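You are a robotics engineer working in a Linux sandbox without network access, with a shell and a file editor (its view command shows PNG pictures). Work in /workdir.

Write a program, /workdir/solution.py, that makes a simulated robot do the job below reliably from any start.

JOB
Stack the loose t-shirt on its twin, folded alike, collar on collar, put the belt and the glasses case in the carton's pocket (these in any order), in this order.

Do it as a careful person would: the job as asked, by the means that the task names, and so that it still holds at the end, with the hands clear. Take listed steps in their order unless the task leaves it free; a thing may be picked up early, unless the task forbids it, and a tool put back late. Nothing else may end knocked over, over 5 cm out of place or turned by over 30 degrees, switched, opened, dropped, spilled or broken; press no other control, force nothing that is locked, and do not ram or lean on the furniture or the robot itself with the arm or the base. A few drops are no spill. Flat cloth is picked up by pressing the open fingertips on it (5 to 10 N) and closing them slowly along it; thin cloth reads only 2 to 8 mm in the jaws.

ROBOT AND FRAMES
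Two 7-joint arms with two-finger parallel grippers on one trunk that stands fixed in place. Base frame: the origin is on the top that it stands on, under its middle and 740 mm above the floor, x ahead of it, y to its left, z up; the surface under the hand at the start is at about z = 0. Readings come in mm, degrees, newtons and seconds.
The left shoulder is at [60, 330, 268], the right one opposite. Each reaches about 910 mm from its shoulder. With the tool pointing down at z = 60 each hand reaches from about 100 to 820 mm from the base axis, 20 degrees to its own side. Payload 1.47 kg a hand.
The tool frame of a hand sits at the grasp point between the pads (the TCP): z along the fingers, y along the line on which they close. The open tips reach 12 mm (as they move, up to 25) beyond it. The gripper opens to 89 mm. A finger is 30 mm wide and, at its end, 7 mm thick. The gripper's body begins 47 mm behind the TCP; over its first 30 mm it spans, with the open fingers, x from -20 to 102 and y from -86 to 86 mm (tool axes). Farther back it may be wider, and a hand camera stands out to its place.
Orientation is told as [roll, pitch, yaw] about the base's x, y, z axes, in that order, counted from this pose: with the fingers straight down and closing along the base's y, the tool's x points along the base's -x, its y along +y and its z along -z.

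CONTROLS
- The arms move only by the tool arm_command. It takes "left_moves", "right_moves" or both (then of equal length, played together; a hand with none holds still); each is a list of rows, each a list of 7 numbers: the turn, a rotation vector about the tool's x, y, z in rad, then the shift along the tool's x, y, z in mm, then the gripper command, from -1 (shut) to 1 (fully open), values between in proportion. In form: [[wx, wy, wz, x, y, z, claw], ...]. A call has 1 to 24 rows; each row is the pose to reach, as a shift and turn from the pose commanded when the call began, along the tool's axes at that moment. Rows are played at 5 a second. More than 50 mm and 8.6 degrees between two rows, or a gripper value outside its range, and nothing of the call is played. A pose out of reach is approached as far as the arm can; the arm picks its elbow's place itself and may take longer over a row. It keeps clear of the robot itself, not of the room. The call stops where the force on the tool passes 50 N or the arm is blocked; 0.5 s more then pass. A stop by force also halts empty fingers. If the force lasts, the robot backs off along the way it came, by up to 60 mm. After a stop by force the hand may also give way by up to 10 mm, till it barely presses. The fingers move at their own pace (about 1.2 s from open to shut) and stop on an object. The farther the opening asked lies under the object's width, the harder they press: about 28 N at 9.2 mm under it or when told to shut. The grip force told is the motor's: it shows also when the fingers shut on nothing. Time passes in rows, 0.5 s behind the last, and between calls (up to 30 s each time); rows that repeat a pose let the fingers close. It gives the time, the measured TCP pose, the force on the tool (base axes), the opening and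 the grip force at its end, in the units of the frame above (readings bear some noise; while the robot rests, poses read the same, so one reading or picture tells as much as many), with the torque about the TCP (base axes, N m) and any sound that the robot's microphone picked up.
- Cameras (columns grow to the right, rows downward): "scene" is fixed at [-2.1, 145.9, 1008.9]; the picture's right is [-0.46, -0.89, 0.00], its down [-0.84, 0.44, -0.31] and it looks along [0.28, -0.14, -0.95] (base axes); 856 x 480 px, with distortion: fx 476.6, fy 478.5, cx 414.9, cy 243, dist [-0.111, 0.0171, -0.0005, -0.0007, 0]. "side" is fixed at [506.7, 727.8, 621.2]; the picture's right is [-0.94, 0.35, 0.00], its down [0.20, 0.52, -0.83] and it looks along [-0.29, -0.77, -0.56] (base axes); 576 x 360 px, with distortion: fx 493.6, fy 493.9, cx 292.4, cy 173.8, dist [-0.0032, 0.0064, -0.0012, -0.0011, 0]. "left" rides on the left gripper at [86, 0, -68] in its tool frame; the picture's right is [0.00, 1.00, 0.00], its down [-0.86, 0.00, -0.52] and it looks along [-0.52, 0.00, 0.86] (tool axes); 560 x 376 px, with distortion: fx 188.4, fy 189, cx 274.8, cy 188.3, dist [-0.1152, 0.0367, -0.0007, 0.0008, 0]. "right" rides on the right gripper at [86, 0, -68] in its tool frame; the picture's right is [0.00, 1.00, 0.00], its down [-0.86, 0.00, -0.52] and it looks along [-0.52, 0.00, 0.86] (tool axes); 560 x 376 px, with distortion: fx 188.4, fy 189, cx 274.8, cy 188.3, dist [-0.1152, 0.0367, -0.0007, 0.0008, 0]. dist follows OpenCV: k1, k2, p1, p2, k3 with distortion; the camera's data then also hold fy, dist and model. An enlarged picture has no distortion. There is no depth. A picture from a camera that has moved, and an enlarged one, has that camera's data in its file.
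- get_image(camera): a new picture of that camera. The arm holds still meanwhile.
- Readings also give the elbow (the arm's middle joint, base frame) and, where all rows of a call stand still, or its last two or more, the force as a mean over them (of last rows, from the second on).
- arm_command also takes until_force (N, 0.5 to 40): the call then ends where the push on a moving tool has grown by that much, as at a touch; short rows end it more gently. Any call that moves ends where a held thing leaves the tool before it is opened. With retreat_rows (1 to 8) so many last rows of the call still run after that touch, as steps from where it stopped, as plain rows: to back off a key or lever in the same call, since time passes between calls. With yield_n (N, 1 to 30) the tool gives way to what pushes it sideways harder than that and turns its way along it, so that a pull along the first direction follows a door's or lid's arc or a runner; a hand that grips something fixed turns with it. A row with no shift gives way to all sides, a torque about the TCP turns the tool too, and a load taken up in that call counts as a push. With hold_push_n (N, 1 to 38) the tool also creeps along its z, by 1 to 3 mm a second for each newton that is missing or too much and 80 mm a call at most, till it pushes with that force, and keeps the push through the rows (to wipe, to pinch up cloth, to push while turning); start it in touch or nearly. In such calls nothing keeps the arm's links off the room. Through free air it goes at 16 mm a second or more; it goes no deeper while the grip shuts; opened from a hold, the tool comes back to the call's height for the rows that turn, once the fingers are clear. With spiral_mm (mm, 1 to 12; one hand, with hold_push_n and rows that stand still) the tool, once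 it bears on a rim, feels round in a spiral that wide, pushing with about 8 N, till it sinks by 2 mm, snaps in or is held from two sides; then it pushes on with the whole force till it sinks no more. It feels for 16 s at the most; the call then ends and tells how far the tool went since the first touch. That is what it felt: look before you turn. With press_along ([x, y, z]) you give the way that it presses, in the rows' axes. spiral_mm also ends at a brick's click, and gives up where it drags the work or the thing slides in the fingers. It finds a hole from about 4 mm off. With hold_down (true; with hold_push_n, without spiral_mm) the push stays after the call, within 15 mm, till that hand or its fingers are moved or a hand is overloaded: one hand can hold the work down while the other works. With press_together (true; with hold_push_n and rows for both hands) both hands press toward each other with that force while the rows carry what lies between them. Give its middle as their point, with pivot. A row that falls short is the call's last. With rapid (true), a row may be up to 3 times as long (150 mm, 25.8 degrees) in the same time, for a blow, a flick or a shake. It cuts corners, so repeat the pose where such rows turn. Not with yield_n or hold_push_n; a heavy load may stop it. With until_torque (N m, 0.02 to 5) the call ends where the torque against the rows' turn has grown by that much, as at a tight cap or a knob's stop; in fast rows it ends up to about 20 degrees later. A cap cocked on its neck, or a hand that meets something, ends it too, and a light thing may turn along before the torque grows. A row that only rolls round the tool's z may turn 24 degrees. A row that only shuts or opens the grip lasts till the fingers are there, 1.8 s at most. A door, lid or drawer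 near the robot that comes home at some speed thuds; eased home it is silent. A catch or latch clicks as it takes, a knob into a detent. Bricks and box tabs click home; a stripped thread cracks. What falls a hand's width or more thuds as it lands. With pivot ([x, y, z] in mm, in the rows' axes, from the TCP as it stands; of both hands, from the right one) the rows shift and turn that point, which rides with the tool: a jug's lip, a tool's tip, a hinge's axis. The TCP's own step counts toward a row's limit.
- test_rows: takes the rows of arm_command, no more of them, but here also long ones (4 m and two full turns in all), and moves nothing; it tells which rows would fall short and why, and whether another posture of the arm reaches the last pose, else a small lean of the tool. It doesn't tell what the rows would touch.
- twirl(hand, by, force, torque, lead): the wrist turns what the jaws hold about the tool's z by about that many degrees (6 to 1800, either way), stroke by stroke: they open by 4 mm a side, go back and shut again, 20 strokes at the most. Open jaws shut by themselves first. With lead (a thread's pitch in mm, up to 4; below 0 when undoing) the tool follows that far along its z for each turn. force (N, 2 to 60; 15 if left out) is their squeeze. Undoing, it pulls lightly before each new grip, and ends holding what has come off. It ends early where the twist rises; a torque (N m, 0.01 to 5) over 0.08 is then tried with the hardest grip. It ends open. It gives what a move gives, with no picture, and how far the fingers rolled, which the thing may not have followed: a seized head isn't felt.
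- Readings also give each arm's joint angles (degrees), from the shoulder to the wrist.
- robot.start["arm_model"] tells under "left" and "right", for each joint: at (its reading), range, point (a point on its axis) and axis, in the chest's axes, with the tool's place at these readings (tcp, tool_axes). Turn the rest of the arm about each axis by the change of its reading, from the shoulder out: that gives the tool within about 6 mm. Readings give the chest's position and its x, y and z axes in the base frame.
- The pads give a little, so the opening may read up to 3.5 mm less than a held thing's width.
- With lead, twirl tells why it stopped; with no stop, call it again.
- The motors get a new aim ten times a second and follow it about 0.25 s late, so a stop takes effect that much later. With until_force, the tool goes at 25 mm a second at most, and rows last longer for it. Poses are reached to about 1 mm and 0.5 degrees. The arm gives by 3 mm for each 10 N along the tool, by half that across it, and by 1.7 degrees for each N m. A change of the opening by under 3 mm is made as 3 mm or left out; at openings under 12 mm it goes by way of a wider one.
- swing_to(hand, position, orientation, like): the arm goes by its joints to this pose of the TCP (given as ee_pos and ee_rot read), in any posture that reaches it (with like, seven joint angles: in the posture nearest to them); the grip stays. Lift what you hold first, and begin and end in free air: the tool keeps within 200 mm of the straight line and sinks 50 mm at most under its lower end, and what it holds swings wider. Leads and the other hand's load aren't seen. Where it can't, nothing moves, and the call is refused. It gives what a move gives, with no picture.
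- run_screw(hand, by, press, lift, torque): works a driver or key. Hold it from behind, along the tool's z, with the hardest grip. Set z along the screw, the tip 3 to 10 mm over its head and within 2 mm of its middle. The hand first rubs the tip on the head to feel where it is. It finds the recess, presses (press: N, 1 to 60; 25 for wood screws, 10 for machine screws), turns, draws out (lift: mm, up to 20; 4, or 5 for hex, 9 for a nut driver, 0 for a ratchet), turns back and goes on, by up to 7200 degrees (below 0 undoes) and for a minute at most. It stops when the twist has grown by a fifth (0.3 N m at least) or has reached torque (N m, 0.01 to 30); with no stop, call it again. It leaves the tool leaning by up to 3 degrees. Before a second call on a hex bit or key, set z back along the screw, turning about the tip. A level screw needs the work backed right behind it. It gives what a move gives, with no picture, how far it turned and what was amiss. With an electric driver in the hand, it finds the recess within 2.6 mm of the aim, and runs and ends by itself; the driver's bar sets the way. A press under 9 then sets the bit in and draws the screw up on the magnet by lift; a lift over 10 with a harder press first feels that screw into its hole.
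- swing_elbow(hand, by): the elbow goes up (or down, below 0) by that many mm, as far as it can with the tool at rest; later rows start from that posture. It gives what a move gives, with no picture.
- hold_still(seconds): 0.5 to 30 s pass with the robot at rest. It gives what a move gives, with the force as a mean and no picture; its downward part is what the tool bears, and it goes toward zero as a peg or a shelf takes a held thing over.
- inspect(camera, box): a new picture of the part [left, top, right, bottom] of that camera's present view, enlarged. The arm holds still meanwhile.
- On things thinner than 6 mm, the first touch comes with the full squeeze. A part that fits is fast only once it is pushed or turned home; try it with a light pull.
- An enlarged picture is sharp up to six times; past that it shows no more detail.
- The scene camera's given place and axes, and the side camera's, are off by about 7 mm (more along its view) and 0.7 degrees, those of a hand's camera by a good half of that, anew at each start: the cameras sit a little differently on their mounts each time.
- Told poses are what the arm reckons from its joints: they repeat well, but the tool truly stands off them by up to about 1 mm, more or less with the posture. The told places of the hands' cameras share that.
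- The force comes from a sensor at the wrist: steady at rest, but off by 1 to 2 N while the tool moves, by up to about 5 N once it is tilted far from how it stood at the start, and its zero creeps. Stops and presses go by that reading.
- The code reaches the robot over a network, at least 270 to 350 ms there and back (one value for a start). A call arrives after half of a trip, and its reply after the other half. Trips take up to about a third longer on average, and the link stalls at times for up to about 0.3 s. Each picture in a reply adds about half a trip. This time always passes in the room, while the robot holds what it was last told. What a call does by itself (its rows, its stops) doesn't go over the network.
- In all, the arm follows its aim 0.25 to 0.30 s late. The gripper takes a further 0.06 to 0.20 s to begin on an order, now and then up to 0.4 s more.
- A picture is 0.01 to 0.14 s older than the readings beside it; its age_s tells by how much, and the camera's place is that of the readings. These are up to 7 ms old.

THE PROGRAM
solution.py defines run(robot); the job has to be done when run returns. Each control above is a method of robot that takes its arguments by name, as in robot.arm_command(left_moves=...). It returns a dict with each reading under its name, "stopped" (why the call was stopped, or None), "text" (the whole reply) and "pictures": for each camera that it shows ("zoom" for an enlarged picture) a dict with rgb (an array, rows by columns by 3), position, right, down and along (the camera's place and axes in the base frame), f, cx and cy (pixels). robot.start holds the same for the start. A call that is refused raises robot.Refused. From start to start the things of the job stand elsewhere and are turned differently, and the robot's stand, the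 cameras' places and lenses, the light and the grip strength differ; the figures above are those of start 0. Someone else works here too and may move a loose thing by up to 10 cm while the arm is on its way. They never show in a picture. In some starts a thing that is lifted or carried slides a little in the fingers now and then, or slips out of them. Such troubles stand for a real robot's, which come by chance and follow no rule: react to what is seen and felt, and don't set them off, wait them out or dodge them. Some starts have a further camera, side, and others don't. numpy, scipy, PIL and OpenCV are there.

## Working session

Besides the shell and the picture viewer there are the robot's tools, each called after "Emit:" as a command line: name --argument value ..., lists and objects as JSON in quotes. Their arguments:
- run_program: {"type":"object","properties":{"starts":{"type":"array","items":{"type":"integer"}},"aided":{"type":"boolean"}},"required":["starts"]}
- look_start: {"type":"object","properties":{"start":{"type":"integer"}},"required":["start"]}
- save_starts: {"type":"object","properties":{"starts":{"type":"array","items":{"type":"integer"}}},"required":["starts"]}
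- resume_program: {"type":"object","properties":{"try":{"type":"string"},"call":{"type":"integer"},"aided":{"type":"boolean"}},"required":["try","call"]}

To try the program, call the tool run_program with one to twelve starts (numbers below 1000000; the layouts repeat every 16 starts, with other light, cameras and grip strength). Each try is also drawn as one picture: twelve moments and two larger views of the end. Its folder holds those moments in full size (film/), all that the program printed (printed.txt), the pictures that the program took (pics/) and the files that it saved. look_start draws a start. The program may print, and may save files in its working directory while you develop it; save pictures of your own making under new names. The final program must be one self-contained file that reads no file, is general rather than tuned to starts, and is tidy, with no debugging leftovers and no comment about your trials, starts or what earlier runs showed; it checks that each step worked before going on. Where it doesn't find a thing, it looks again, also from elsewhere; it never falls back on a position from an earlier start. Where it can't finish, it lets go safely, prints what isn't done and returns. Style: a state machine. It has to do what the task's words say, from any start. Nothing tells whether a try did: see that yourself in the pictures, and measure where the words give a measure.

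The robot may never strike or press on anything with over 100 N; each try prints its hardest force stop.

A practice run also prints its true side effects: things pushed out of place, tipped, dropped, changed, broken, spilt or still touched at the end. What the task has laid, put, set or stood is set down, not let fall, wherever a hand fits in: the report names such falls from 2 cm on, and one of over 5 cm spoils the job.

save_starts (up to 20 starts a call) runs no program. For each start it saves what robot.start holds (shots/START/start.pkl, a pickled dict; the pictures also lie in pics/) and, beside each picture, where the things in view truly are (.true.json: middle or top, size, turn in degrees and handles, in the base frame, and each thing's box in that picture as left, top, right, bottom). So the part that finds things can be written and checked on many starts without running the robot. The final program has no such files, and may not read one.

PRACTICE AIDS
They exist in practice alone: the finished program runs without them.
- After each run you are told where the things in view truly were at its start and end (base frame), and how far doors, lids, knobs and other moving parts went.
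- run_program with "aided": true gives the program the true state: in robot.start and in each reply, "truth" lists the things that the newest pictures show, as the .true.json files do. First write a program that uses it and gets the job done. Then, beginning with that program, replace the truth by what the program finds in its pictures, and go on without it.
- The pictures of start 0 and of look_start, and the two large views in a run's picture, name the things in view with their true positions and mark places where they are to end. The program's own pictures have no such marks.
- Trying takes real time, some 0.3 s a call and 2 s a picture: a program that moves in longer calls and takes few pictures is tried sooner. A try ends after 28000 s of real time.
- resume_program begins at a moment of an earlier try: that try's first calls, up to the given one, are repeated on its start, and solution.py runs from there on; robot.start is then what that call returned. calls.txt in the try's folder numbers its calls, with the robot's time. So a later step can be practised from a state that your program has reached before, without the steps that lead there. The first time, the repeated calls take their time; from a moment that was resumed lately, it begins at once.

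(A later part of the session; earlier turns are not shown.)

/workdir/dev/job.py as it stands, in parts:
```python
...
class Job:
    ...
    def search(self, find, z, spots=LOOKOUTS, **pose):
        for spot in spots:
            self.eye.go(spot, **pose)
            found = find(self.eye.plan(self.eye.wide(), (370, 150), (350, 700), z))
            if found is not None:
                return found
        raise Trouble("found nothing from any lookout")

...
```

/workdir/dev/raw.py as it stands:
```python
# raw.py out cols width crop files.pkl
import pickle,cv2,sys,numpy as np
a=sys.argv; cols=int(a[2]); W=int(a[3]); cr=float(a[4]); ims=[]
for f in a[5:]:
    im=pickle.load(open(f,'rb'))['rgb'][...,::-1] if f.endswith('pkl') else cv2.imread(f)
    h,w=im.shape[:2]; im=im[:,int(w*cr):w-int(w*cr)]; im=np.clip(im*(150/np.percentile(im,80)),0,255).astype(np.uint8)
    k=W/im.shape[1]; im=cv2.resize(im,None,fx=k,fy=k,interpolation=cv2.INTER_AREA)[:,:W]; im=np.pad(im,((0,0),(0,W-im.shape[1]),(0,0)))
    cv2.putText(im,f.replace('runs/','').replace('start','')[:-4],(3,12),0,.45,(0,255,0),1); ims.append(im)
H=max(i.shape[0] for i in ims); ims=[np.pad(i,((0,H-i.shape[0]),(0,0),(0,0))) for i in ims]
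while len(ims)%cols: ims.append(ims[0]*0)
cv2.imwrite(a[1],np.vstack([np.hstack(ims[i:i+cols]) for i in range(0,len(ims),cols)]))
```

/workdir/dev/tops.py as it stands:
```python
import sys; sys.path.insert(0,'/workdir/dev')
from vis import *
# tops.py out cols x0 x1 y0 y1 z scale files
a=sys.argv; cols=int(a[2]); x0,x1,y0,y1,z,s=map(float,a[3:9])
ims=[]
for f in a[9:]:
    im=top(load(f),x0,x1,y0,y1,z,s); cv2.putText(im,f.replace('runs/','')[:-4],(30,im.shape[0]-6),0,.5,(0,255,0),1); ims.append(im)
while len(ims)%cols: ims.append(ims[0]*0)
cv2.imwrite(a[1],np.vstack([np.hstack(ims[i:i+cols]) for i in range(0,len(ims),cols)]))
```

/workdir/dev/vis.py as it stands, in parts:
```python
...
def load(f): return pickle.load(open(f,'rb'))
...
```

View /workdir/v/a.png

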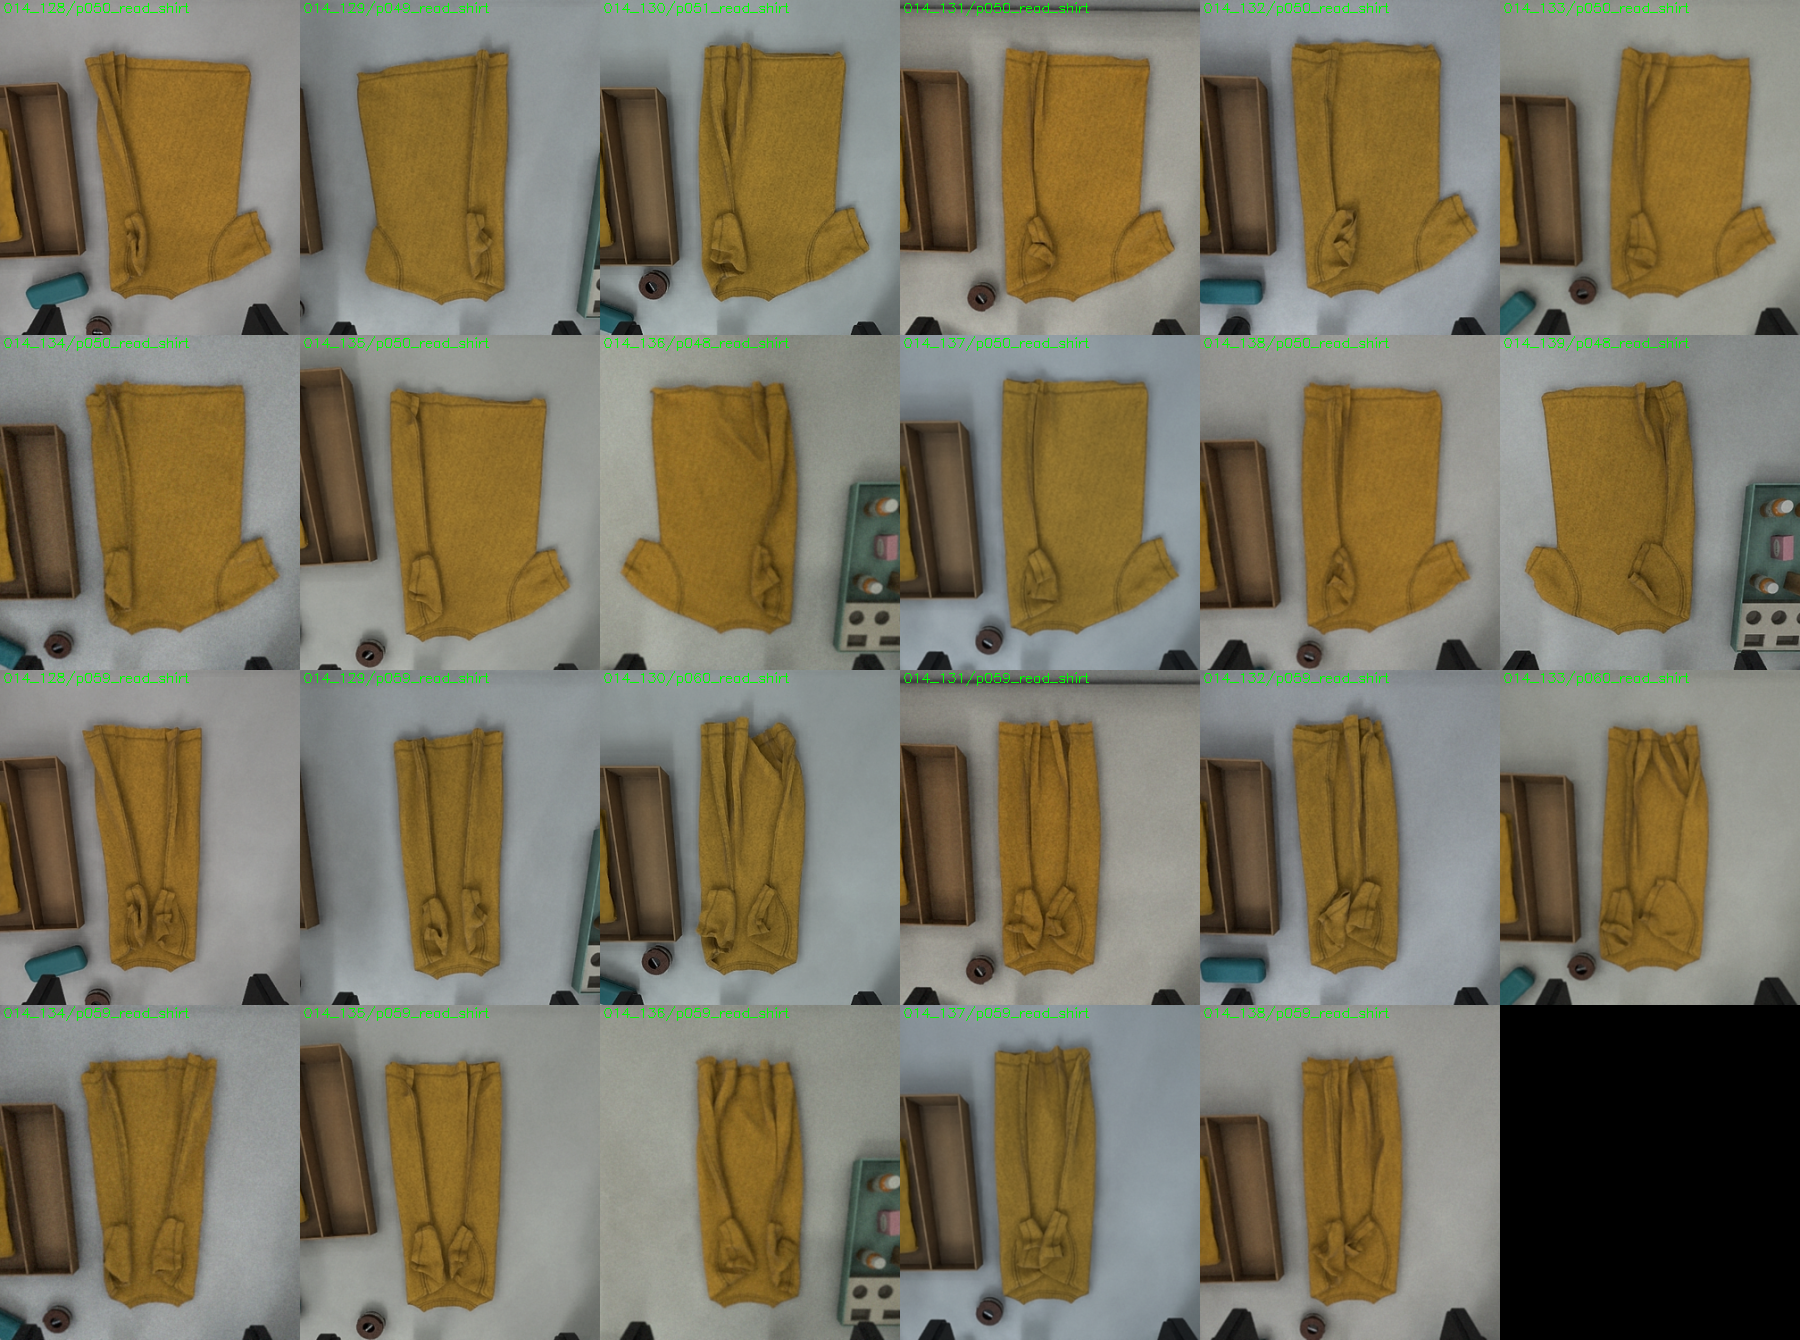

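```bash
cd /workdir; ls runs/014*/*side*.pkl; python3 dev/raw.py v/a.png 3 480 0.0 runs/014_start13[028]/*side1.pkl runs/014_start129/*side[01].pkl
```

```text
runs/014_start129/p093_side0.pkl
runs/014_start129/p119_side1.pkl
runs/014_start130/p083_side1.pkl
runs/014_start132/p088_side1.pkl
runs/014_start133/p082_side0.pkl
runs/014_start138/p081_side1.pkl
```

View /workdir/v/a.png

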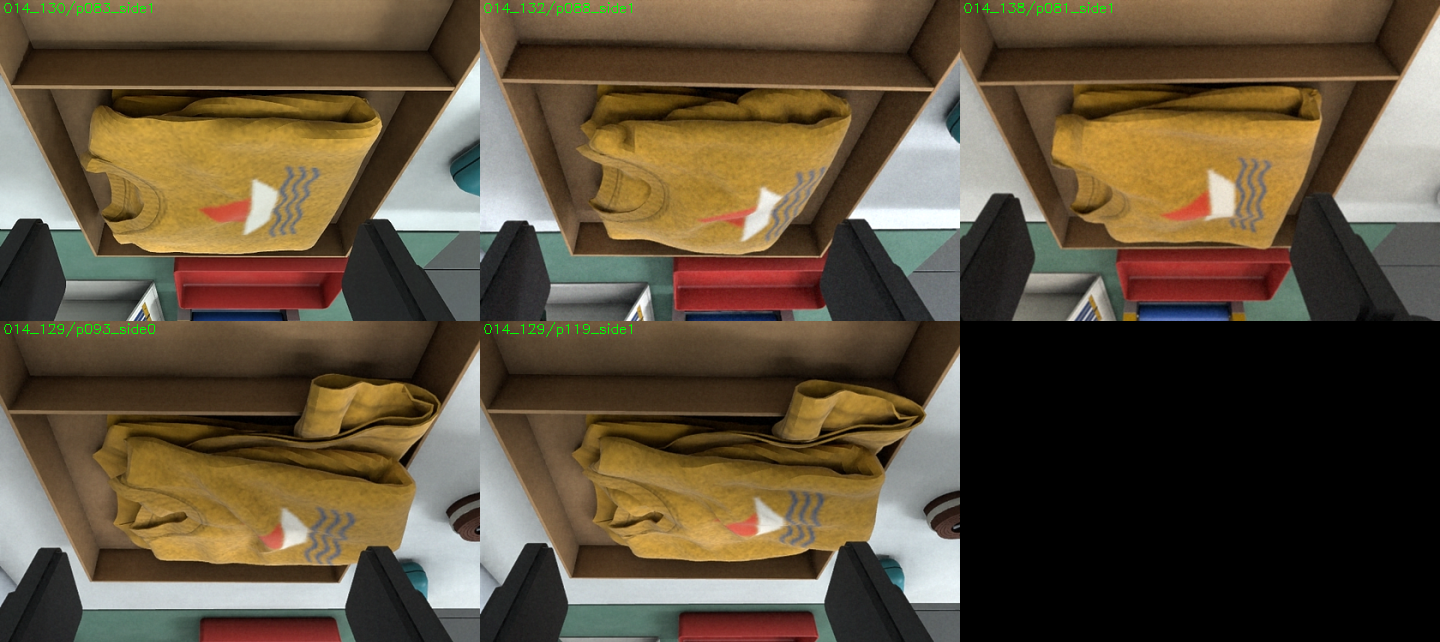

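```bash
cd /workdir && python3 - <<'E'
import json,glob
for s in range(0,16,3):
    for t in (lambda d: d if isinstance(d,list) else d.get('things',d))(json.load(open(glob.glob(f'shots/{s}/pics/*scene.true.json')[0]))):
        if 'folded' in t['name'] or 'carton' in t['name']: print(s,{k:v for k,v in t.items() if k!='box'})
E
for s in 130 134 138; do echo == $s; sed -n '/== fold_in_half/,/== check_stack/p' runs/014_start$s/log.txt | sed -E 's/ j\[[^]]*\]//g' | cut -c1-200; done; grep -E "check_stack \[" runs/014_start129/log.txt | cut -c1-250
```

```text
0 {'name': "carton's pocket", 'top': [446.0, 108.0, 4.0], 'size': [78.0, 272.0], 'yaw': -88.0}
0 {'name': 'returns carton', 'centre': [441.0, 227.0, 23.0], 'size': [324.0, 281.0, 45.0], 'yaw': -88.0, 'tilt': 0, 'foot_top_z': [0.0, 45.0]}
0 {'name': 'folded yellow t-shirt', 'centre': [437.0, 269.0, 14.0], 'size': [189.0, 229.0, 21.0], 'yaw': -88.0, 'tilt': 0, 'foot_top_z': [4.0, 25.0]}
3 {'name': "carton's pocket", 'top': [457.0, 115.0, 4.0], 'size': [78.0, 272.0], 'yaw': -91.0}
3 {'name': 'folded yellow t-shirt', 'centre': [458.0, 277.0, 14.0], 'size': [189.0, 229.0, 21.0], 'yaw': -92.0, 'tilt': 0, 'foot_top_z': [4.0, 25.0]}
3 {'name': 'returns carton', 'centre': [460.0, 234.0, 23.0], 'size': [324.0, 281.0, 45.0], 'yaw': -91.0, 'tilt': 0, 'foot_top_z': [0.0, 45.0]}
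6 {'name': "carton's pocket", 'top': [436.0, 104.0, 4.0], 'size': [78.0, 272.0], 'yaw': -89.0}
6 {'name': 'folded yellow t-shirt', 'centre': [431.0, 266.0, 14.0], 'size': [189.0, 229.0, 21.0], 'yaw': -90.0, 'tilt': 0, 'foot_top_z': [4.0, 25.0]}
6 {'name': 'returns carton', 'centre': [434.0, 223.0, 23.0], 'size': [324.0, 281.0, 45.0], 'yaw': -89.0, 'tilt': 0, 'foot_top_z': [0.0, 45.0]}
9 {'name': "carton's pocket", 'top': [433.0, 116.0, 4.0], 'size': [78.0, 272.0], 'yaw': -90.0}
9 {'name': 'returns carton', 'centre': [433.0, 235.0, 23.0], 'size': [324.0, 281.0, 45.0], 'yaw': -90.0, 'tilt': 0, 'foot_top_z': [0.0, 45.0]}
9 {'name': 'folded yellow t-shirt', 'centre': [431.0, 277.0, 14.0], 'size': [189.0, 229.0, 21.0], 'yaw': -91.0, 'tilt': 0, 'foot_top_z': [4.0, 25.0]}
12 {'name': "carton's pocket", 'top': [514.0, 114.0, 4.0], 'size': [78.0, 272.0], 'yaw': -90.0}
12 {'name': 'folded yellow t-shirt', 'centre': [511.0, 276.0, 14.0], 'size': [189.0, 229.0, 21.0], 'yaw': -90.0, 'tilt': 0, 'foot_top_z': [4.0, 25.0]}
12 {'name': 'returns carton', 'centre': [514.0, 233.0, 23.0], 'size': [324.0, 281.0, 45.0], 'yaw': -90.0, 'tilt': 0, 'foot_top_z': [0.0, 45.0]}
15 {'name': "carton's pocket", 'top': [431.0, 114.0, 4.0], 'size': [78.0, 272.0], 'yaw': -93.0}
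15 {'name': 'returns carton', 'centre': [437.0, 233.0, 23.0], 'size': [324.0, 281.0, 45.0], 'yaw': -93.0, 'tilt': 0, 'foot_top_z': [0.0, 45.0]}
15 {'name': 'folded yellow t-shirt', 'centre': [437.0, 276.0, 14.0], 'size': [189.0, 229.0, 21.0], 'yaw': -94.0, 'tilt': 0, 'foot_top_z': [4.0, 25.0]}
== 130
== fold_in_half
62 arm_c t=176 l[251,61,173] F[0,1,0] o40.3 r[250,-186,175] F[0,0,0] o41.1
63 arm_c t=178 l[250,1,34] F[0,0,1] o40.3 r[250,-126,37] F[0,0,0] o41.1
64 push t=182 l[270,-1,30] F[-2,-1,7] o3.6 r[270,-125,29] F[-2,0,8] o6.5
65 arm_c t=187 l[610,5,50] F[0,0,1] o3.1 r[609,-124,51] F[0,1,1] o3.6
66 arm_c t=190 l[645,7,126] F[0,1,0] o28.3 r[644,-125,127] F[1,0,0] o27.6
67 arm_c t=193 l[577,63,230] F[0,0,0] o28.3 r[577,-184,231] F[0,0,0] o27.6
== read_shirt
68 arm_c t=198 l[415,-59,393] F[0,0,0] o87.6 r[380,-470,326] F[0,0,0] o27.6
69 pic p069_read_shirt [[[637,-19,15],[624,-128,8],[592,-74,13],[594,22,2]],[607,-61,37],[[455,-163,16],[640,-151,26],[632,27,24],[453,36,9]],55]
shirt packet [645.5, -64.6] -0.3 L 197.7 W 197.1 A 36386.5 True False [[96, 91], [98, 94], [95, 96]]
== fetch_carton
70 arm_c t=201 l[370,236,393] F[0,1,0] o87.6
71 pic p071_fetch_carton []
== stack
72 arm_c t=206 l[611,62,177] F[0,0,0] o54.3 r[611,-184,178] F[0,0,0] o54.3
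73 arm_c t=209 l[611,2,43] F[0,0,0] o54.3 r[610,-124,43] F[0,0,0] o54.3
74 push t=212 l[589,1,36] F[3,0,11] o8.1 r[589,-122,33] F[1,-1,15] o8.8
75 arm_c t=216 l[484,3,290] F[0,0,0] o7.3 r[483,-123,291] F[0,0,0] o8.3
76 arm_c t=220 l[292,341,289] F[0,0,0] o7.3 r[291,214,290] F[0,0,-1] o8.3
77 arm_c t=224 l[493,341,64] F[-2,0,3] o7.3 r[489,210,65] F[-1,0,0] o8.1
78 arm_c t=227 l[545,341,143] F[0,0,0] o40.3 r[539,207,145] F[0,-1,0] o40.0
79 arm_c t=230 l[475,400,245] F[0,0,0] o40.3 r[475,155,246] F[0,0,0] o40.0
== check_stack
== 134
== fold_in_half
70 arm_c t=197 l[251,36,174] F[0,-1,0] o39.5 r[264,-209,177] F[0,0,0] o39.5
71 arm_c t=200 l[251,-25,35] F[0,-1,1] o39.5 r[264,-149,38] F[0,0,0] o39.5
72 push t=203 l[271,-24,29] F[-2,-1,8] o6.0 r[284,-146,29] F[-2,0,8] o6.0
73 arm_c t=208 l[609,12,50] F[0,-1,0] o5.2 r[617,-115,50] F[0,0,0] o4.4
74 arm_c t=211 l[644,19,126] F[0,0,0] o28.3 r[654,-112,125] F[0,0,0] o27.6
75 arm_c t=214 l[577,67,230] F[0,0,0] o28.3 r[590,-178,230] F[0,0,0] o27.6
== read_shirt
76 arm_c t=218 l[415,-60,392] F[0,0,0] o88.4 r[380,-470,327] F[0,0,-1] o27.6
77 pic p077_read_shirt [[[642,0,9],[663,-112,11],[577,-57,5],[553,15,8]],[628,-60,38],[[493,-172,33],[663,-145,9],[640,33,27],[455,19,21]],61]
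shirt packet [671.0, -44.1] 9.9 L 211.5 W 199.4 A 37287.0 True False [[90, 98], [96, 99], [97, 96]]
== fetch_carton
78 arm_c t=222 l[369,221,393] F[0,-1,0] o88.4
79 pic p079_fetch_carton []
== stack
80 arm_c t=227 l[497,145,284] F[0,0,0] o71.2 r[514,-323,252] F[0,-1,0] o41.1
81 arm_c t=231 l[621,68,175] F[0,0,0] o53.6 r[637,-176,174] F[0,0,0] o55.1
82 arm_c t=234 l[620,8,42] F[0,-1,1] o53.6 r[637,-115,42] F[0,0,2] o54.3
83 push t=237 l[608,2,32] F[3,0,11] o3.6 r[632,-118,33] F[4,0,14] o3.1
84 arm_c t=240 l[503,-14,291] F[1,-1,0] o3.6 r[530,-138,292] F[0,0,-1] o2.9
85 arm_c t=244 l[292,328,291] F[0,-1,0] o3.6 r[295,202,292] F[0,0,0] o2.9
86 arm_c t=248 l[492,331,66] F[0,-2,0] o3.6 r[493,201,66] F[0,1,0] o2.9
87 arm_c t=252 l[546,330,144] F[0,0,0] o39.5 r[544,197,146] F[0,-1,0] o39.5
88 arm_c t=255 l[477,390,247] F[0,-1,0] o39.5 r[480,144,248] F[0,-1,0] o39.5
== check_stack
== 138
== fold_in_half
60 arm_c t=172 l[247,52,172] F[0,0,0] o39.7 r[246,-194,175] F[0,0,0] o38.3
61 arm_c t=176 l[247,-8,33] F[0,0,0] o39.7 r[246,-135,37] F[0,0,0] o38.3
62 push t=179 l[267,-10,29] F[-2,-1,7] o6.5 r[267,-133,29] F[0,1,6] o5.1
63 arm_c t=183 l[605,-3,48] F[0,0,0] o4.3 r[604,-130,50] F[0,1,1] o5.1
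64 arm_c t=187 l[639,0,125] F[-1,0,0] o27.5 r[638,-131,128] F[0,0,0] o28.1
65 arm_c t=189 l[570,55,229] F[0,0,0] o27.5 r[569,-191,231] F[0,0,0] o28.1
== read_shirt
66 arm_c t=192 l[415,-67,392] F[0,0,0] o87.5 r[379,-470,327] F[0,0,0] o28.1
67 pic p067_read_shirt [[[634,-37,18],[638,-108,12],[577,-69,9],[577,-18,9]],[602,-64,37],[[461,-171,28],[646,-145,27],[637,14,12],[450,12,8]],56]
shirt packet [644.7, -66.2] 3.9 L 198.2 W 191.4 A 33852.5 True False [[89, 84], [89, 89], [93, 93]]
== fetch_carton
68 arm_c t=196 l[346,237,392] F[0,0,0] o88.0
69 pic p069_fetch_carton []
== stack
70 arm_c t=200 l[607,58,176] F[0,0,0] o54.0 r[612,-188,176] F[0,0,0] o55.1
71 arm_c t=203 l[606,-2,41] F[0,0,0] o54.0 r[613,-128,43] F[0,0,0] o52.1
72 push t=206 l[585,-6,33] F[3,0,11] o8.4 r[592,-128,33] F[3,1,12] o9.2
73 arm_c t=209 l[479,-11,290] F[-1,0,0] o8.1 r[487,-137,292] F[0,0,0] o8.9
74 arm_c t=214 l[268,339,290] F[-1,0,0] o7.6 r[266,214,292] F[1,0,-1] o8.9
75 arm_c t=217 l[467,343,64] F[0,0,1] o7.6 r[465,214,67] F[0,1,0] o8.4
76 arm_c t=220 l[519,345,144] F[-1,0,-1] o39.7 r[516,212,147] F[0,0,-1] o39.7
77 arm_c t=223 l[449,403,246] F[0,0,0] o39.7 r[451,158,248] F[0,0,0] o39.7
== check_stack
91 pic p091_check_stack [[[411,165,54],[523,267,29],[442,278,48],[440,354,30]],[528,299,26],[[334,179,56],[534,228,30],[525,400,28],[346,374,29]],87]
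117 pic p117_check_stack [[[410,168,56],[523,268,27],[447,281,43],[441,354,30]],[531,300,26],[[329,185,57],[539,230,26],[526,401,26],[337,362,31]],74]
```

```bash
cd /workdir && cat dev/vis.py; python3 dev/tops.py v/a.png 4 280 600 130 430 45 1.4 runs/014_start130/p011_calibrate.pkl runs/014_start130/p081_check_stack.pkl runs/014_start138/p011_calibrate.pkl runs/014_start138/p079_check_stack.pkl;  python3 dev/tops.py v/b.png 3 400 720 -220 80 10 1.6 runs/014_start130/p069_read_shirt.pkl runs/014_start138/p067_read_shirt.pkl runs/014_start134/p077_read_shirt.pkl; python3 -c "
import cv2,numpy as np
a,b=cv2.imread('v/a.png'),cv2.imread('v/b.png');w=max(a.shape[1],b.shape[1])
cv2.imwrite('v/a.png',np.vstack([np.pad(i,((0,0),(0,w-i.shape[1]),(0,0))) for i in(a,b)]))"
```

```text
import sys,pickle,cv2,numpy as np
sys.path.insert(0,'/workdir/dev')
from lib import project
def load(f): return pickle.load(open(f,'rb'))
def top(c,x0,x1,y0,y1,z=0,s=2,grid=50,truth=True,g=1.3):
    # picture: up = +x, left = +y
    xs=x1-np.arange(int((x1-x0)*s))/s; ys=y1-np.arange(int((y1-y0)*s))/s
    X,Y=np.meshgrid(xs,ys,indexing='ij')
    u=project(c,np.stack([X.ravel(),Y.ravel(),np.full(X.size,z)],-1)).astype(np.float32).reshape(*X.shape,2)
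    im=cv2.remap(np.ascontiguousarray(c['rgb'][:,:,::-1]),u[...,0],u[...,1],cv2.INTER_CUBIC)
    im=np.clip(im*g,0,255).astype(np.uint8)
    P=lambda p:(int((y1-p[1])*s),int((x1-p[0])*s))
    if grid:
        for x in range(int(np.ceil(x0/grid))*grid,int(x1),grid):
            cv2.putText(im,str(x),(0,P((x,0))[1]+4),0,.4,(0,0,255),1)
            for y in range(int(np.ceil(y0/grid))*grid,int(y1),grid): cv2.drawMarker(im,P((x,y)),(255,0,0),0,6)
        for y in range(int(np.ceil(y0/grid))*grid,int(y1),grid): cv2.putText(im,str(y),(P((0,y))[0]-12,12),0,.4,(0,0,255),1)
    if truth:
        for t in c.get('truth') or []:
            if 'own_corners' in t:
                for n,p in zip(['h0','h1','s0','s1','n'],t['own_corners']+[t['neck']]):
                    cv2.circle(im,P(p),3,(255,0,255),-1); cv2.putText(im,f'{n}:{p[2]:.0f}',P(p),0,.45,(255,0,255),1)
    return im
```

View /workdir/v/a.png

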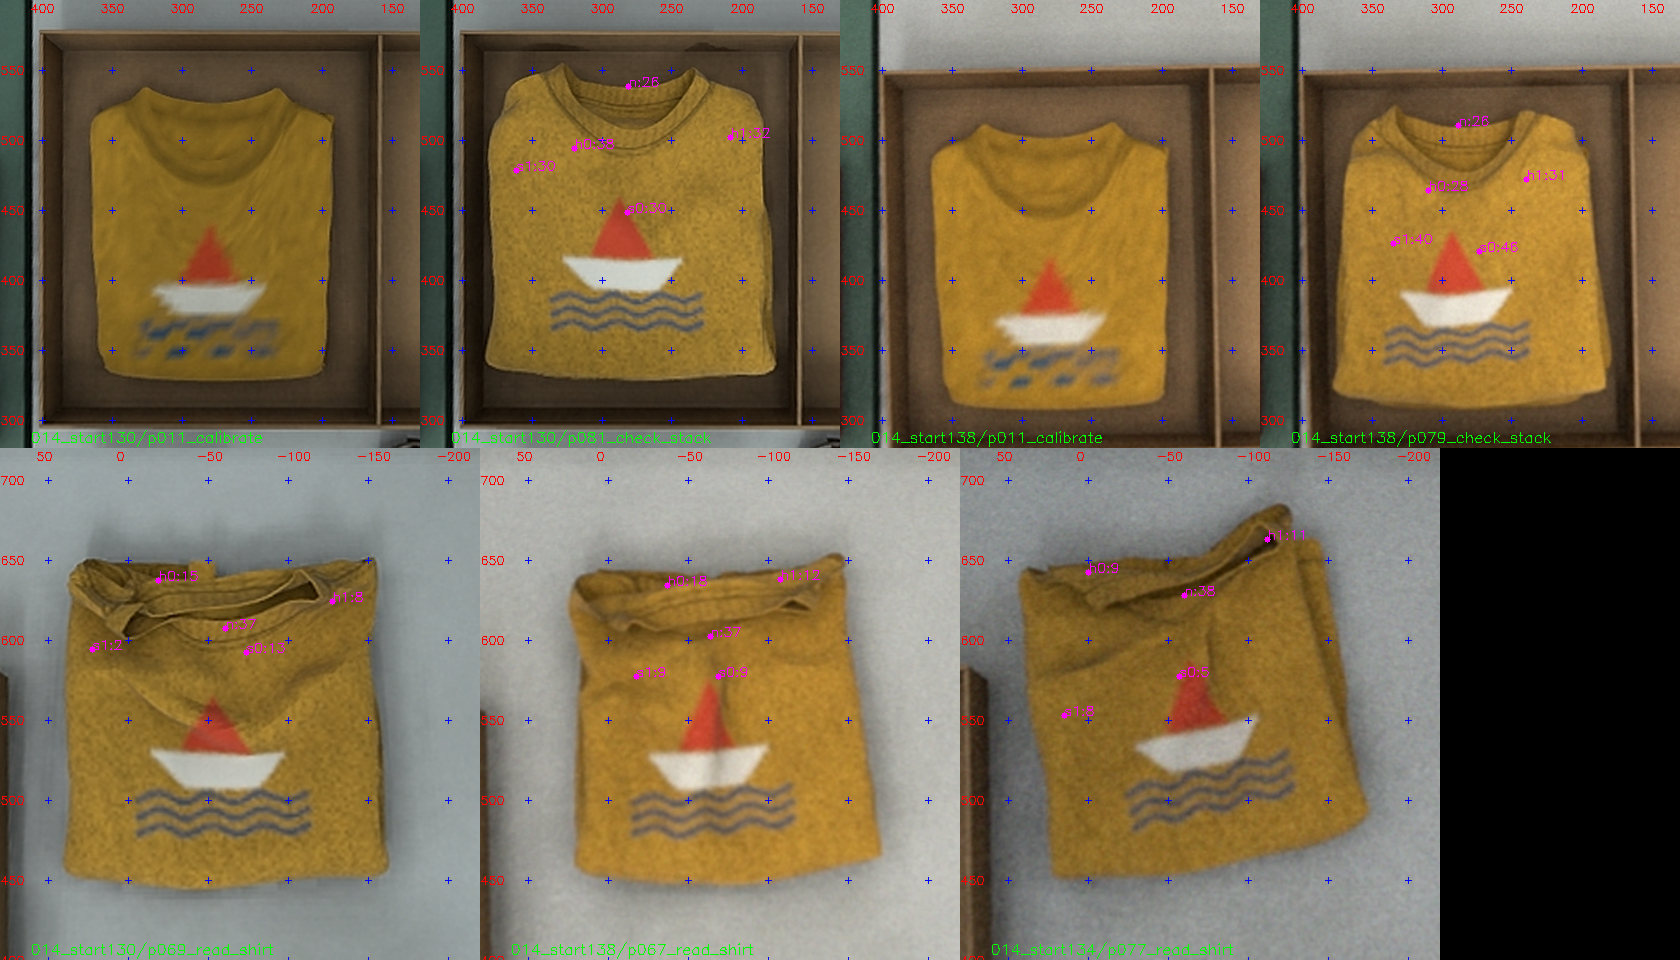

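```bash
cd /workdir && for s in 136 139; do echo == $s; grep -B9 -m1 TROUBLE runs/014_start$s/log.txt | cut -c1-330; done; echo; for s in 132 133; do echo == $s; sed -n '/== find_thing/,$p' runs/014_start$s/log.txt | cut -c1-250 | head -64; done
```

```text
== 136
58 arm_c t=166 l[365,23,392] F[0,0,0] o85.7 j[53,-16,-2,110,-12,77,53] r[381,-470,322] F[0,0,0] o25.6 j[-43,-26,15,126,7,80,-30]
59 pic p059_read_shirt [[[642,113,2],[629,-30,22],[340,-49,21],[309,61,27]],[220,31,2],[[233,-67,5],[640,-37,13],[642,113,2],[227,110,5]],36]
shirt flat [648.0, 24.0] 0.0 L 431.0 W 188.0 A 74381.5 False False [[83, 69], [93, 94], [88, 97]]
== fold_in_half
60 arm_c t=172 l[624,153,175] F[0,0,0] o27.5 j[39,19,-23,107,5,43,105] r[625,-93,170] F[0,0,0] o28.4 j[-10,28,41,100,-31,50,134]
61 arm_c t=174 l[624,93,37] F[0,0,0] o27.5 j[40,36,-17,106,9,28,109] r[625,-32,33] F[-1,0,6] o28.4 j[3,45,31,95,-44,40,148]
62 push t=178 l[620,92,28] F[1,0,8] o2.9 j[36,40,-14,97,12,41,106] r[619,-32,30] F[1,0,7] o3.2 j[2,50,35,87,-36,51,139]
63 arm_c t=182 l[269,86,44] F[1,0,0] o2.9 j[-8,-20,69,169,-24,8,175] r[268,-40,46] F[0,0,0] o2.9 j[-20,-25,92,162,8,9,156]
64 arm_c t=184 l[269,85,45] F[0,0,0] o28.1 j[-8,-20,69,169,-23,8,175] r[251,-41,47] F[0,0,0] o28.1 j[-14,-26,89,163,10,10,158] left hand out of reach, approached as far as the arm can: row 2 (row 2: the arm would meet the robot's body; short by 17.0 mm and 0.0 degrees)
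TROUBLE a move ended early (out of reach)
== 139
49 swing t=141 l[354,21,393] F[0,0,0] o88.3 j[47,-17,5,111,-10,77,53]
== fold_second_side
first fold at [94.7, 74.2] centre [647.4, 30.6]
50 arm_c t=147 l[282,227,195] F[0,0,-1] o88.3 j[39,-48,-13,160,-10,67,35] r[598,173,192] F[0,0,-1] o25.6 j[32,44,20,67,-26,53,56]
51 arm_c t=149 l[302,227,33] F[-1,0,-2] o30.4 j[41,-14,-22,170,-13,24,33] r[617,177,35] F[0,0,0] o28.3 j[42,58,6,69,-47,38,78]
52 push t=152 l[304,211,27] F[0,2,7] o3.6 j[44,-11,-21,169,-10,21,34] r[623,165,31] F[0,2,6] o2.9 j[42,57,5,71,-48,36,79]
53 arm_c t=157 l[305,28,34] F[1,0,2] o3.6 j[53,12,1,137,-11,41,63] r[623,101,30] F[-2,-1,8] o2.9 j[52,54,-29,94,-58,-21,107]
54 pic p054_g []
55 arm_c t=161 l[305,14,34] F[0,1,1] o26.4 j[54,14,1,135,-10,42,64] r[623,73,26] F[1,1,2] o26.8 j[54,54,-34,99,-54,-25,104] left hand out of reach, approached as far as the arm can: row 3 (row 3: the arm would meet the other arm; short by 14.0 mm and 0.0 degrees)
TROUBLE a move ended early (out of reach)

== 132
== find_thing
89 arm_c t=250 l[269,176,414] F[0,1,0] o87.7 j[5,-42,17,119,12,101,20]
90 pic p090_find_thing [('belt',[139,177,13],-34,0),('glas',[231,173,18],179,0)]
== approach
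91 swing t=253 l[340,320,305] F[-1,0,0] o87.7 j[2,-40,0,138,0,81,2]
try 0 90.0 30
92 test_rows every row is in reach
93 arm_c t=256 l[234,173,145] F[0,0,0] o87.7 j[39,-46,4,168,3,58,-50]
== grasp
94 pic p094_grasp [('belt',[139,177,13],-34,0),('glas',[231,173,18],179,0)]
hover [230.9, 174.3] 88.6 [129.0, 49.8] [-3.1, 0.3]
95 arm_c t=258 l[231,174,73] F[-1,0,0] o73.6 j[40,-33,4,175,3,38,-51]
96 arm_c t=261 l[231,174,32] F[0,0,0] o73.6 j[40,-21,4,177,3,24,-51]
97 arm_c t=262 l[231,174,32] F[-1,0,1] o50.0 j[40,-20,4,176,4,24,-51]
== stow
98 arm_c t=264 l[231,174,92] F[0,0,-1] o50.0 j[40,-37,3,174,3,44,-51]
99 arm_c t=267 l[234,122,92] F[0,0,0] o50.0 j[26,-29,28,166,20,42,34]
100 arm_c t=270 l[516,113,91] F[0,0,-1] o50.0 j[8,18,18,119,-8,44,29]
101 arm_c t=273 l[516,112,60] F[-1,0,0] o50.0 j[8,22,17,120,-10,39,30] stopped in row 6 (left hand): the force on the tool changed by as much as was asked; the commanded pose now lies on the row's line, as far along as the tool got
set down at 27.8
TROUBLE the glasses case does not go into the pocket
102 arm_c t=275 l[516,113,119] F[-1,0,0] o69.9 j[8,15,19,118,-6,48,28] r[381,-471,386] F[0,0,0] o69.9 j[3,-25,-19,114,-8,91,-15]
103 arm_c t=276 l[516,113,194] F[0,0,0] o69.9 j[7,9,19,112,-4,59,26]
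104 swing t=279 l[340,320,304] F[0,0,0] o69.9 j[2,-40,0,139,0,81,2]
== check_pocket
105 arm_c t=281 l[393,234,392] F[0,0,0] o88.1 j[4,-37,10,126,3,76,13] r[381,-469,326] F[0,0,0] o69.9 j[2,-27,-20,125,-9,81,-14]
106 pic p106_check_pocket [('belt',[139,177,13],-34,0),('glas',[516,109,22],-92,0)]
glasses case True [61.2, 2.7]
belt False None
== find_thing
107 arm_c t=283 l[264,172,411] F[-1,0,0] o88.1 j[9,-42,16,120,11,100,23]
108 pic p108_find_thing [('belt',[139,177,13],-34,0),('glas',[516,109,22],-92,0)]
== approach
109 swing t=292 l[340,320,304] F[0,0,0] o88.1 j[-66,-19,53,115,-165,-77,162]
try 1 120.0 30
110 test_rows left hand would fall short: row 8 (row 8: the arm would meet the robot's body; short by 21.0 mm and 4.0 degrees; another posture of the arm reaches the last pose)
try 1 90.0 30
111 test_rows left hand would fall short: row 15 (row 15: the arm would meet the robot's body; short by 20.0 mm and 0.0 degrees; another posture of the arm reaches the last pose)
try 1 150.0 30
112 test_rows left hand would fall short: row 8, 11 (row 8: the arm would meet the robot's body; short by 36.0 mm and 4.0 degrees; another posture of the arm reaches the last pose)
refused it found no way there; nothing moved
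113 swing t=298 l[340,320,304] F[0,0,0] o88.1 j[2,-40,0,138,0,81,2]
try 0 120.0 30
114 test_rows left hand would fall short: row 11 (row 11: joint 4 at its end (1 is at the shoulder); short by 11.0 mm and 0.0 degrees; another posture of the arm reaches the last pose)
try 0 90.0 30
115 test_rows left hand would fall short: row 15 (row 15: joint 4 at its end (1 is at the shoulder); short by 11.0 mm and 0.0 degrees; another posture of the arm reaches the last pose)
try 0 150.0 30
116 test_rows left hand would fall short: row 11 (row 11: joint 4 at its end (1 is at the shoulder); short by 11.0 mm and 0.0 degrees; another posture of the arm reaches the last pose)
TROUBLE the belt is out of reach
117 arm_c t=301 l[340,320,364] F[0,0,0] o69.9 j[2,-38,0,128,0,90,2] r[381,-470,386] F[0,0,0] o69.9 j[2,-25,-19,114,-8,90,-15]
118 swing t=302 l[340,320,305] F[-1,0,0] o69.9 j[2,-39,0,138,0,81,2]
== check_pocket
119 arm_c t=304 l[392,232,392] F[0,0,0] o88.4 j[5,-37,10,126,3,76,13] r[381,-470,326] F[0,0,0] o69.9 j[2,-27,-20,125,-9,81,-15]
120 pic p120_check_pocket [('belt',[139,177,13],-34,0),('glas',[516,109,22],-92,0)]
glasses case True [61.3, 2.3]
belt False None
== find_thing
121 arm_c t=306 l[264,172,411] F[0,0,0] o88.4 j[9,-42,16,120,10,100,23]
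122 pic p122_find_thing [('belt',[139,177,13],-34,0),('glas',[516,109,22],-92,0)]
== approach
123 swing t=312 l[340,320,304] F[0,0,0] o88.4 j[-67,-19,53,115,-164,-77,162]
try 1 120.0 30
124 test_rows left hand would fall short: row 8 (row 8: the arm would meet the robot's body; short by 24.0 mm and 5.0 degrees; another posture of the arm reaches the last pose)
try 1 90.0 30
== 133
== find_thing
102 arm_c t=268 l[263,170,412] F[0,0,0] o87.6 j[31,-39,4,120,2,99,35] r[382,-470,327] F[0,0,0] o70.3 j[-26,-25,2,124,1,80,-24]
103 pic p103_find_thing [('belt',[227,73,13],-96,0),('glas',[173,235,18],42,0)]
== approach
104 swing t=273 l[340,321,305] F[0,0,0] o87.6 j[-66,-19,53,115,-165,-77,162]
try 1 132.1 30
105 test_rows left hand would fall short: row 7 (row 7: the arm would meet the robot's body; short by 11.0 mm and 2.0 degrees; another posture of the arm reaches the last pose)
try 1 312.1 -13.2
106 test_rows left hand would fall short: row 5, 6, 7, 8, 9, 10, 11, 12, 13, 14, 15, 16, 17, 18, 19, 20, 21, 22 (row 5: joint 6, 7 at its end (1 is at the shoulder); short by 23.0 mm and 10.0 degrees; another posture of the arm reaches the last pose)
107 swing t=285 l[341,320,305] F[0,0,0] o87.6 j[62,-15,-48,114,168,-76,-163]
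try -1 132.1 30
108 test_rows every row is in reach
109 arm_c t=288 l[171,236,145] F[0,0,0] o87.6 j[97,-40,-35,160,154,-57,-144]
== grasp
110 pic p110_grasp [('belt',[227,73,13],-96,0),('glas',[173,235,18],42,0)]
hover [169.3, 238.0] 132.5 [130.3, 49.9] [-1.7, 1.5]
111 arm_c t=290 l[170,238,74] F[1,0,0] o73.6 j[100,-28,-44,166,149,-39,-142]
112 arm_c t=292 l[170,238,32] F[0,0,0] o73.6 j[107,-16,-53,167,149,-26,-144]
113 arm_c t=295 l[170,238,32] F[0,0,0] o50.1 j[107,-16,-53,167,149,-26,-144]
== stow
114 arm_c t=296 l[169,238,93] F[0,0,-1] o50.1 j[98,-32,-40,165,150,-44,-143]
115 arm_c t=299 l[205,118,92] F[0,0,-1] o50.1 j[161,-6,-102,140,171,-39,-115]
116 arm_c t=302 l[487,110,91] F[0,0,-1] o50.1 j[172,-55,-118,88,129,-69,-118]
117 arm_c t=305 l[487,110,59] F[0,0,-1] o50.1 j[173,-58,-119,89,126,-66,-116] stopped in row 6 (left hand): the force on the tool changed by as much as was asked; the commanded pose now lies on the row's line, as far along as the tool got
set down at 27.4
TROUBLE the glasses case does not go into the pocket
118 arm_c t=306 l[487,110,120] F[0,0,-1] o70.0 j[171,-54,-115,86,130,-72,-118] r[382,-470,387] F[0,0,0] o70.3 j[-26,-23,2,114,1,90,-24]
119 arm_c t=308 l[487,110,196] F[0,0,0] o70.0 j[172,-50,-111,79,133,-82,-122]
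120 swing t=312 l[340,320,305] F[0,0,0] o70.0 j[2,-40,0,138,0,81,2]
== check_pocket
121 arm_c t=314 l[364,229,392] F[0,0,0] o88.5 j[5,-42,11,129,4,78,14] r[382,-470,327] F[0,0,0] o70.3 j[-25,-25,1,124,0,80,-24]
122 pic p122_check_pocket [('belt',[227,73,13],-96,0),('glas',[491,110,22],89,0)]
glasses case True [63.2, 4.4]
belt False [-186.2, -37.8]
== find_thing
123 arm_c t=316 l[264,171,412] F[0,0,0] o88.5 j[8,-42,16,120,11,100,23]
124 pic p124_find_thing [('belt',[227,73,13],-96,0),('glas',[491,110,22],89,0)]
== approach
125 swing t=318 l[341,320,304] F[0,0,0] o88.5 j[3,-39,0,138,0,81,2]
try 0 180.0 30
126 test_rows every row is in reach
127 arm_c t=320 l[226,73,145] F[0,0,0] o88.5 j[20,-32,37,155,23,54,39]
== grasp
128 pic p128_grasp [('belt',[227,73,13],-96,0),('glas',[491,110,22],89,0)]
hover [223.0, 73.0] 0.0 [56.0, 54.0] [-3.5, -0.5]
129 arm_c t=322 l[224,73,62] F[0,0,0] o79.5 j[16,-16,45,161,21,33,42]
130 arm_c t=325 l[224,73,26] F[0,0,0] o79.5 j[10,-6,50,162,12,22,50]
131 arm_c t=326 l[224,73,26] F[0,0,0] o54.3 j[11,-6,50,162,12,22,50]
== stow
132 arm_c t=328 l[222,73,86] F[0,0,-1] o54.3 j[17,-23,44,160,25,40,40]
133 arm_c t=331 l[205,118,86] F[0,0,-1] o54.3 j[11,-42,53,167,44,50,112]
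134 arm_c t=333 l[358,113,86] F[0,0,-1] o54.3 j[-28,-11,65,148,16,37,112]
135 arm_c t=337 l[358,114,30] F[0,0,1] o54.3 j[-29,12,62,150,-23,27,141] stopped in row 8 (left hand): the force on the tool changed by as much as was asked; the commanded pose now lies on the row's line, as far along as the tool got
set down at 4.1
136 arm_c t=339 l[358,113,180] F[0,0,0] o62.4 j[-21,-28,54,141,26,59,103]
137 swing t=342 l[340,320,305] F[0,0,0] o62.4 j[2,-40,0,139,0,81,2]
== check_pocket
138 arm_c t=344 l[364,230,392] F[0,0,-1] o87.9 j[5,-42,11,129,4,78,13]
139 pic p139_check_pocket [('belt',[357,117,17],-9,0),('glas',[491,110,22],89,0)]
glasses case True [63.7, 4.3]
belt True [-64.7, 8.8]
== finish
140 arm_c t=347 l[380,440,325] F[0,0,0] o87.9 j[-2,-28,-13,127,-6,81,-13] r[382,-470,326] F[0,-1,0] o70.3 j[-25,-25,1,125,0,80,-24]
```

```bash
cd /workdir && python3 - <<'E'
import re,json,glob,numpy as np
def things(s):
    d=json.load(open(glob.glob(f'shots/{s%16}/pics/*scene.true.json')[0])); return d if isinstance(d,list) else d.get('things',d)
for s in range(128,140):
    L=open(f'runs/014_start{s}/log.txt').read().split('\n')
    P=[t for t in things(s) if 'pocket' in t['name']]
    for i,l in enumerate(L):
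        if l.startswith('set down'):
            m=re.search(r'l\[(.*?)\] F\[(.*?)\] o(\S+)',L[i-1]); p=np.array(eval(m[1]),float)
            off=None
            if P: a=np.radians(P[0]['yaw']+90); off=(p[:2]-P[0]['top'][:2])@[-np.sin(a),np.cos(a)]
            print(s,l,p,m[2],m[3],'off',None if off is None else round(off,1),'|',re.sub(r' j\[.*?\]','',L[i+1])[:60],'|',re.sub(r' j\[.*?\]','',L[i+2])[:70])
for s in range(16):
    T={t['name']:t for t in things(s)}
    print(s,[(n[:5],T[n].get('centre',T[n].get('top')),T[n].get('yaw')) for n in T if n[:4] in('belt','glas') or 'pocket' in n])
E
python3 dev/raw.py v/a.png 3 560 0.0 runs/014_start132/p094_grasp.pkl runs/014_start133/p128_grasp.pkl shots/0/pics/000_side.png
```

```text
128 set down at 27.9 [508. 113.  60.] 0,2,2 50.0 off 2.8 | TROUBLE the glasses case does not go into the pocket | 104 arm_c t=281 l[509,113,118] F[0,1,0] o70.0 r[380,-470,386] F[0,0,-1
129 set down at 10.1 [528. 308.  42.] 0,0,0 49.9 off 3.3 | 140 arm_c t=352 l[527,309,190] F[0,0,-3] o54.3 | 141 swing t=354 l[340,320,304] F[0,0,-3] o54.3
131 set down at 28.3 [516. 112.  60.] 0,0,2 50.0 off -2.0 | TROUBLE the glasses case does not go into the pocket | 103 arm_c t=275 l[516,113,120] F[0,0,0] o70.0 r[380,-470,386] F[0,0,0]
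132 set down at 27.8 [516. 112.  60.] -1,0,0 50.0 off -1.8 | TROUBLE the glasses case does not go into the pocket | 102 arm_c t=275 l[516,113,119] F[-1,0,0] o69.9 r[381,-471,386] F[0,0,0
132 set down at 4.1 [385. 115.  30.] -1,0,1 54.4 off -3.4 | 138 arm_c t=342 l[384,115,160] F[-1,0,0] o62.5 left hand out | TROUBLE a move ended early (out of reach)
133 set down at 27.4 [487. 110.  59.] 0,0,-1 50.1 off 2.0 | TROUBLE the glasses case does not go into the pocket | 118 arm_c t=306 l[487,110,120] F[0,0,-1] o70.0 r[382,-470,387] F[0,0,0
133 set down at 4.1 [358. 114.  30.] 0,0,1 54.3 off 1.4 | 136 arm_c t=339 l[358,113,180] F[0,0,0] o62.4 | 137 swing t=342 l[340,320,305] F[0,0,0] o62.4
135 set down at 4.4 [569. 118.  36.] 0,0,0 50.0 off -0.3 | 104 arm_c t=281 l[569,118,120] F[0,0,-3] o53.2 left hand out | TROUBLE a move ended early (out of reach)
136 set down at 4.2 [486. 408.  36.] 0,0,1 50.0 off 0.1 | 80 arm_c t=218 l[486,408,186] F[0,0,-2] o52.4 | 81 swing t=222 l[340,320,304] F[0,0,-2] o51.7
138 set down at 4.3 [476. 118.  36.] 0,0,1 50.0 off -1.1 | 146 arm_c t=365 l[475,118,186] F[0,0,-3] o53.2 | 147 swing t=370 l[340,320,304] F[0,0,-3] o53.7
139 set down at 4.2 [482. 418.  36.] 0,0,0 49.9 off -0.1 | 71 arm_c t=202 l[482,418,185] F[0,0,-3] o52.0 | 72 swing t=205 l[340,320,304] F[0,0,-3] o52.0
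0 [('belt', [129.0, 42.0, 13.0], -114.0), ('carto', [446.0, 108.0, 4.0], -88.0), ('glass', [225.0, 121.0, 18.0], 17.0)]
1 [('belt', [192.0, 356.0, 13.0], -164.0), ('carto', [463.0, 307.0, 4.0], -92.0), ('glass', [210.0, 522.0, 18.0], 22.0)]
2 [('belt', [243.0, 125.0, 13.0], -174.0), ('carto', [433.0, 116.0, 4.0], -90.0), ('glass', [176.0, 239.0, 18.0], 157.0)]
3 [('belt', [217.0, 68.0, 13.0], 11.0), ('carto', [457.0, 115.0, 4.0], -91.0), ('glass', [80.0, 150.0, 18.0], -31.0)]
4 [('belt', [139.0, 177.0, 13.0], -34.0), ('carto', [453.0, 116.0, 4.0], -92.0), ('glass', [231.0, 173.0, 18.0], 179.0)]
5 [('belt', [227.0, 73.0, 13.0], -96.0), ('carto', [431.0, 110.0, 4.0], -92.0), ('glass', [173.0, 235.0, 18.0], 42.0)]
6 [('belt', [187.0, 109.0, 13.0], -90.0), ('carto', [436.0, 104.0, 4.0], -89.0), ('glass', [186.0, 244.0, 18.0], -31.0)]
7 [('belt', [176.0, 89.0, 13.0], 110.0), ('carto', [507.0, 114.0, 4.0], -86.0), ('glass', [225.0, 294.0, 18.0], 164.0)]
8 [('belt', [141.0, 600.0, 13.0], 0.0), ('carto', [424.0, 409.0, 4.0], -91.0), ('glass', [180.0, 440.0, 18.0], -99.0)]
9 [('belt', [193.0, 66.0, 13.0], -146.0), ('carto', [433.0, 116.0, 4.0], -90.0), ('glass', [60.0, 162.0, 18.0], -151.0)]
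10 [('belt', [158.0, 17.0, 13.0], 46.0), ('carto', [412.0, 118.0, 4.0], -89.0), ('glass', [89.0, 174.0, 18.0], 16.0)]
11 [('belt', [178.0, 378.0, 13.0], -170.0), ('carto', [421.0, 417.0, 4.0], -89.0), ('glass', [78.0, 536.0, 18.0], -162.0)]
12 [('belt', [89.0, 180.0, 13.0], -5.0), ('carto', [514.0, 114.0, 4.0], -90.0), ('glass', [231.0, 212.0, 18.0], 170.0)]
13 [('belt', [101.0, 72.0, 13.0], -163.0), ('carto', [421.0, 106.0, 4.0], -92.0), ('glass', [88.0, 187.0, 18.0], -106.0)]
14 [('belt', [172.0, 134.0, 13.0], -139.0), ('carto', [503.0, 161.0, 4.0], -86.0), ('glass', [257.0, 268.0, 18.0], -42.0)]
15 [('belt', [221.0, 90.0, 13.0], 105.0), ('carto', [431.0, 114.0, 4.0], -93.0), ('glass', [89.0, 192.0, 18.0], 180.0)]
```

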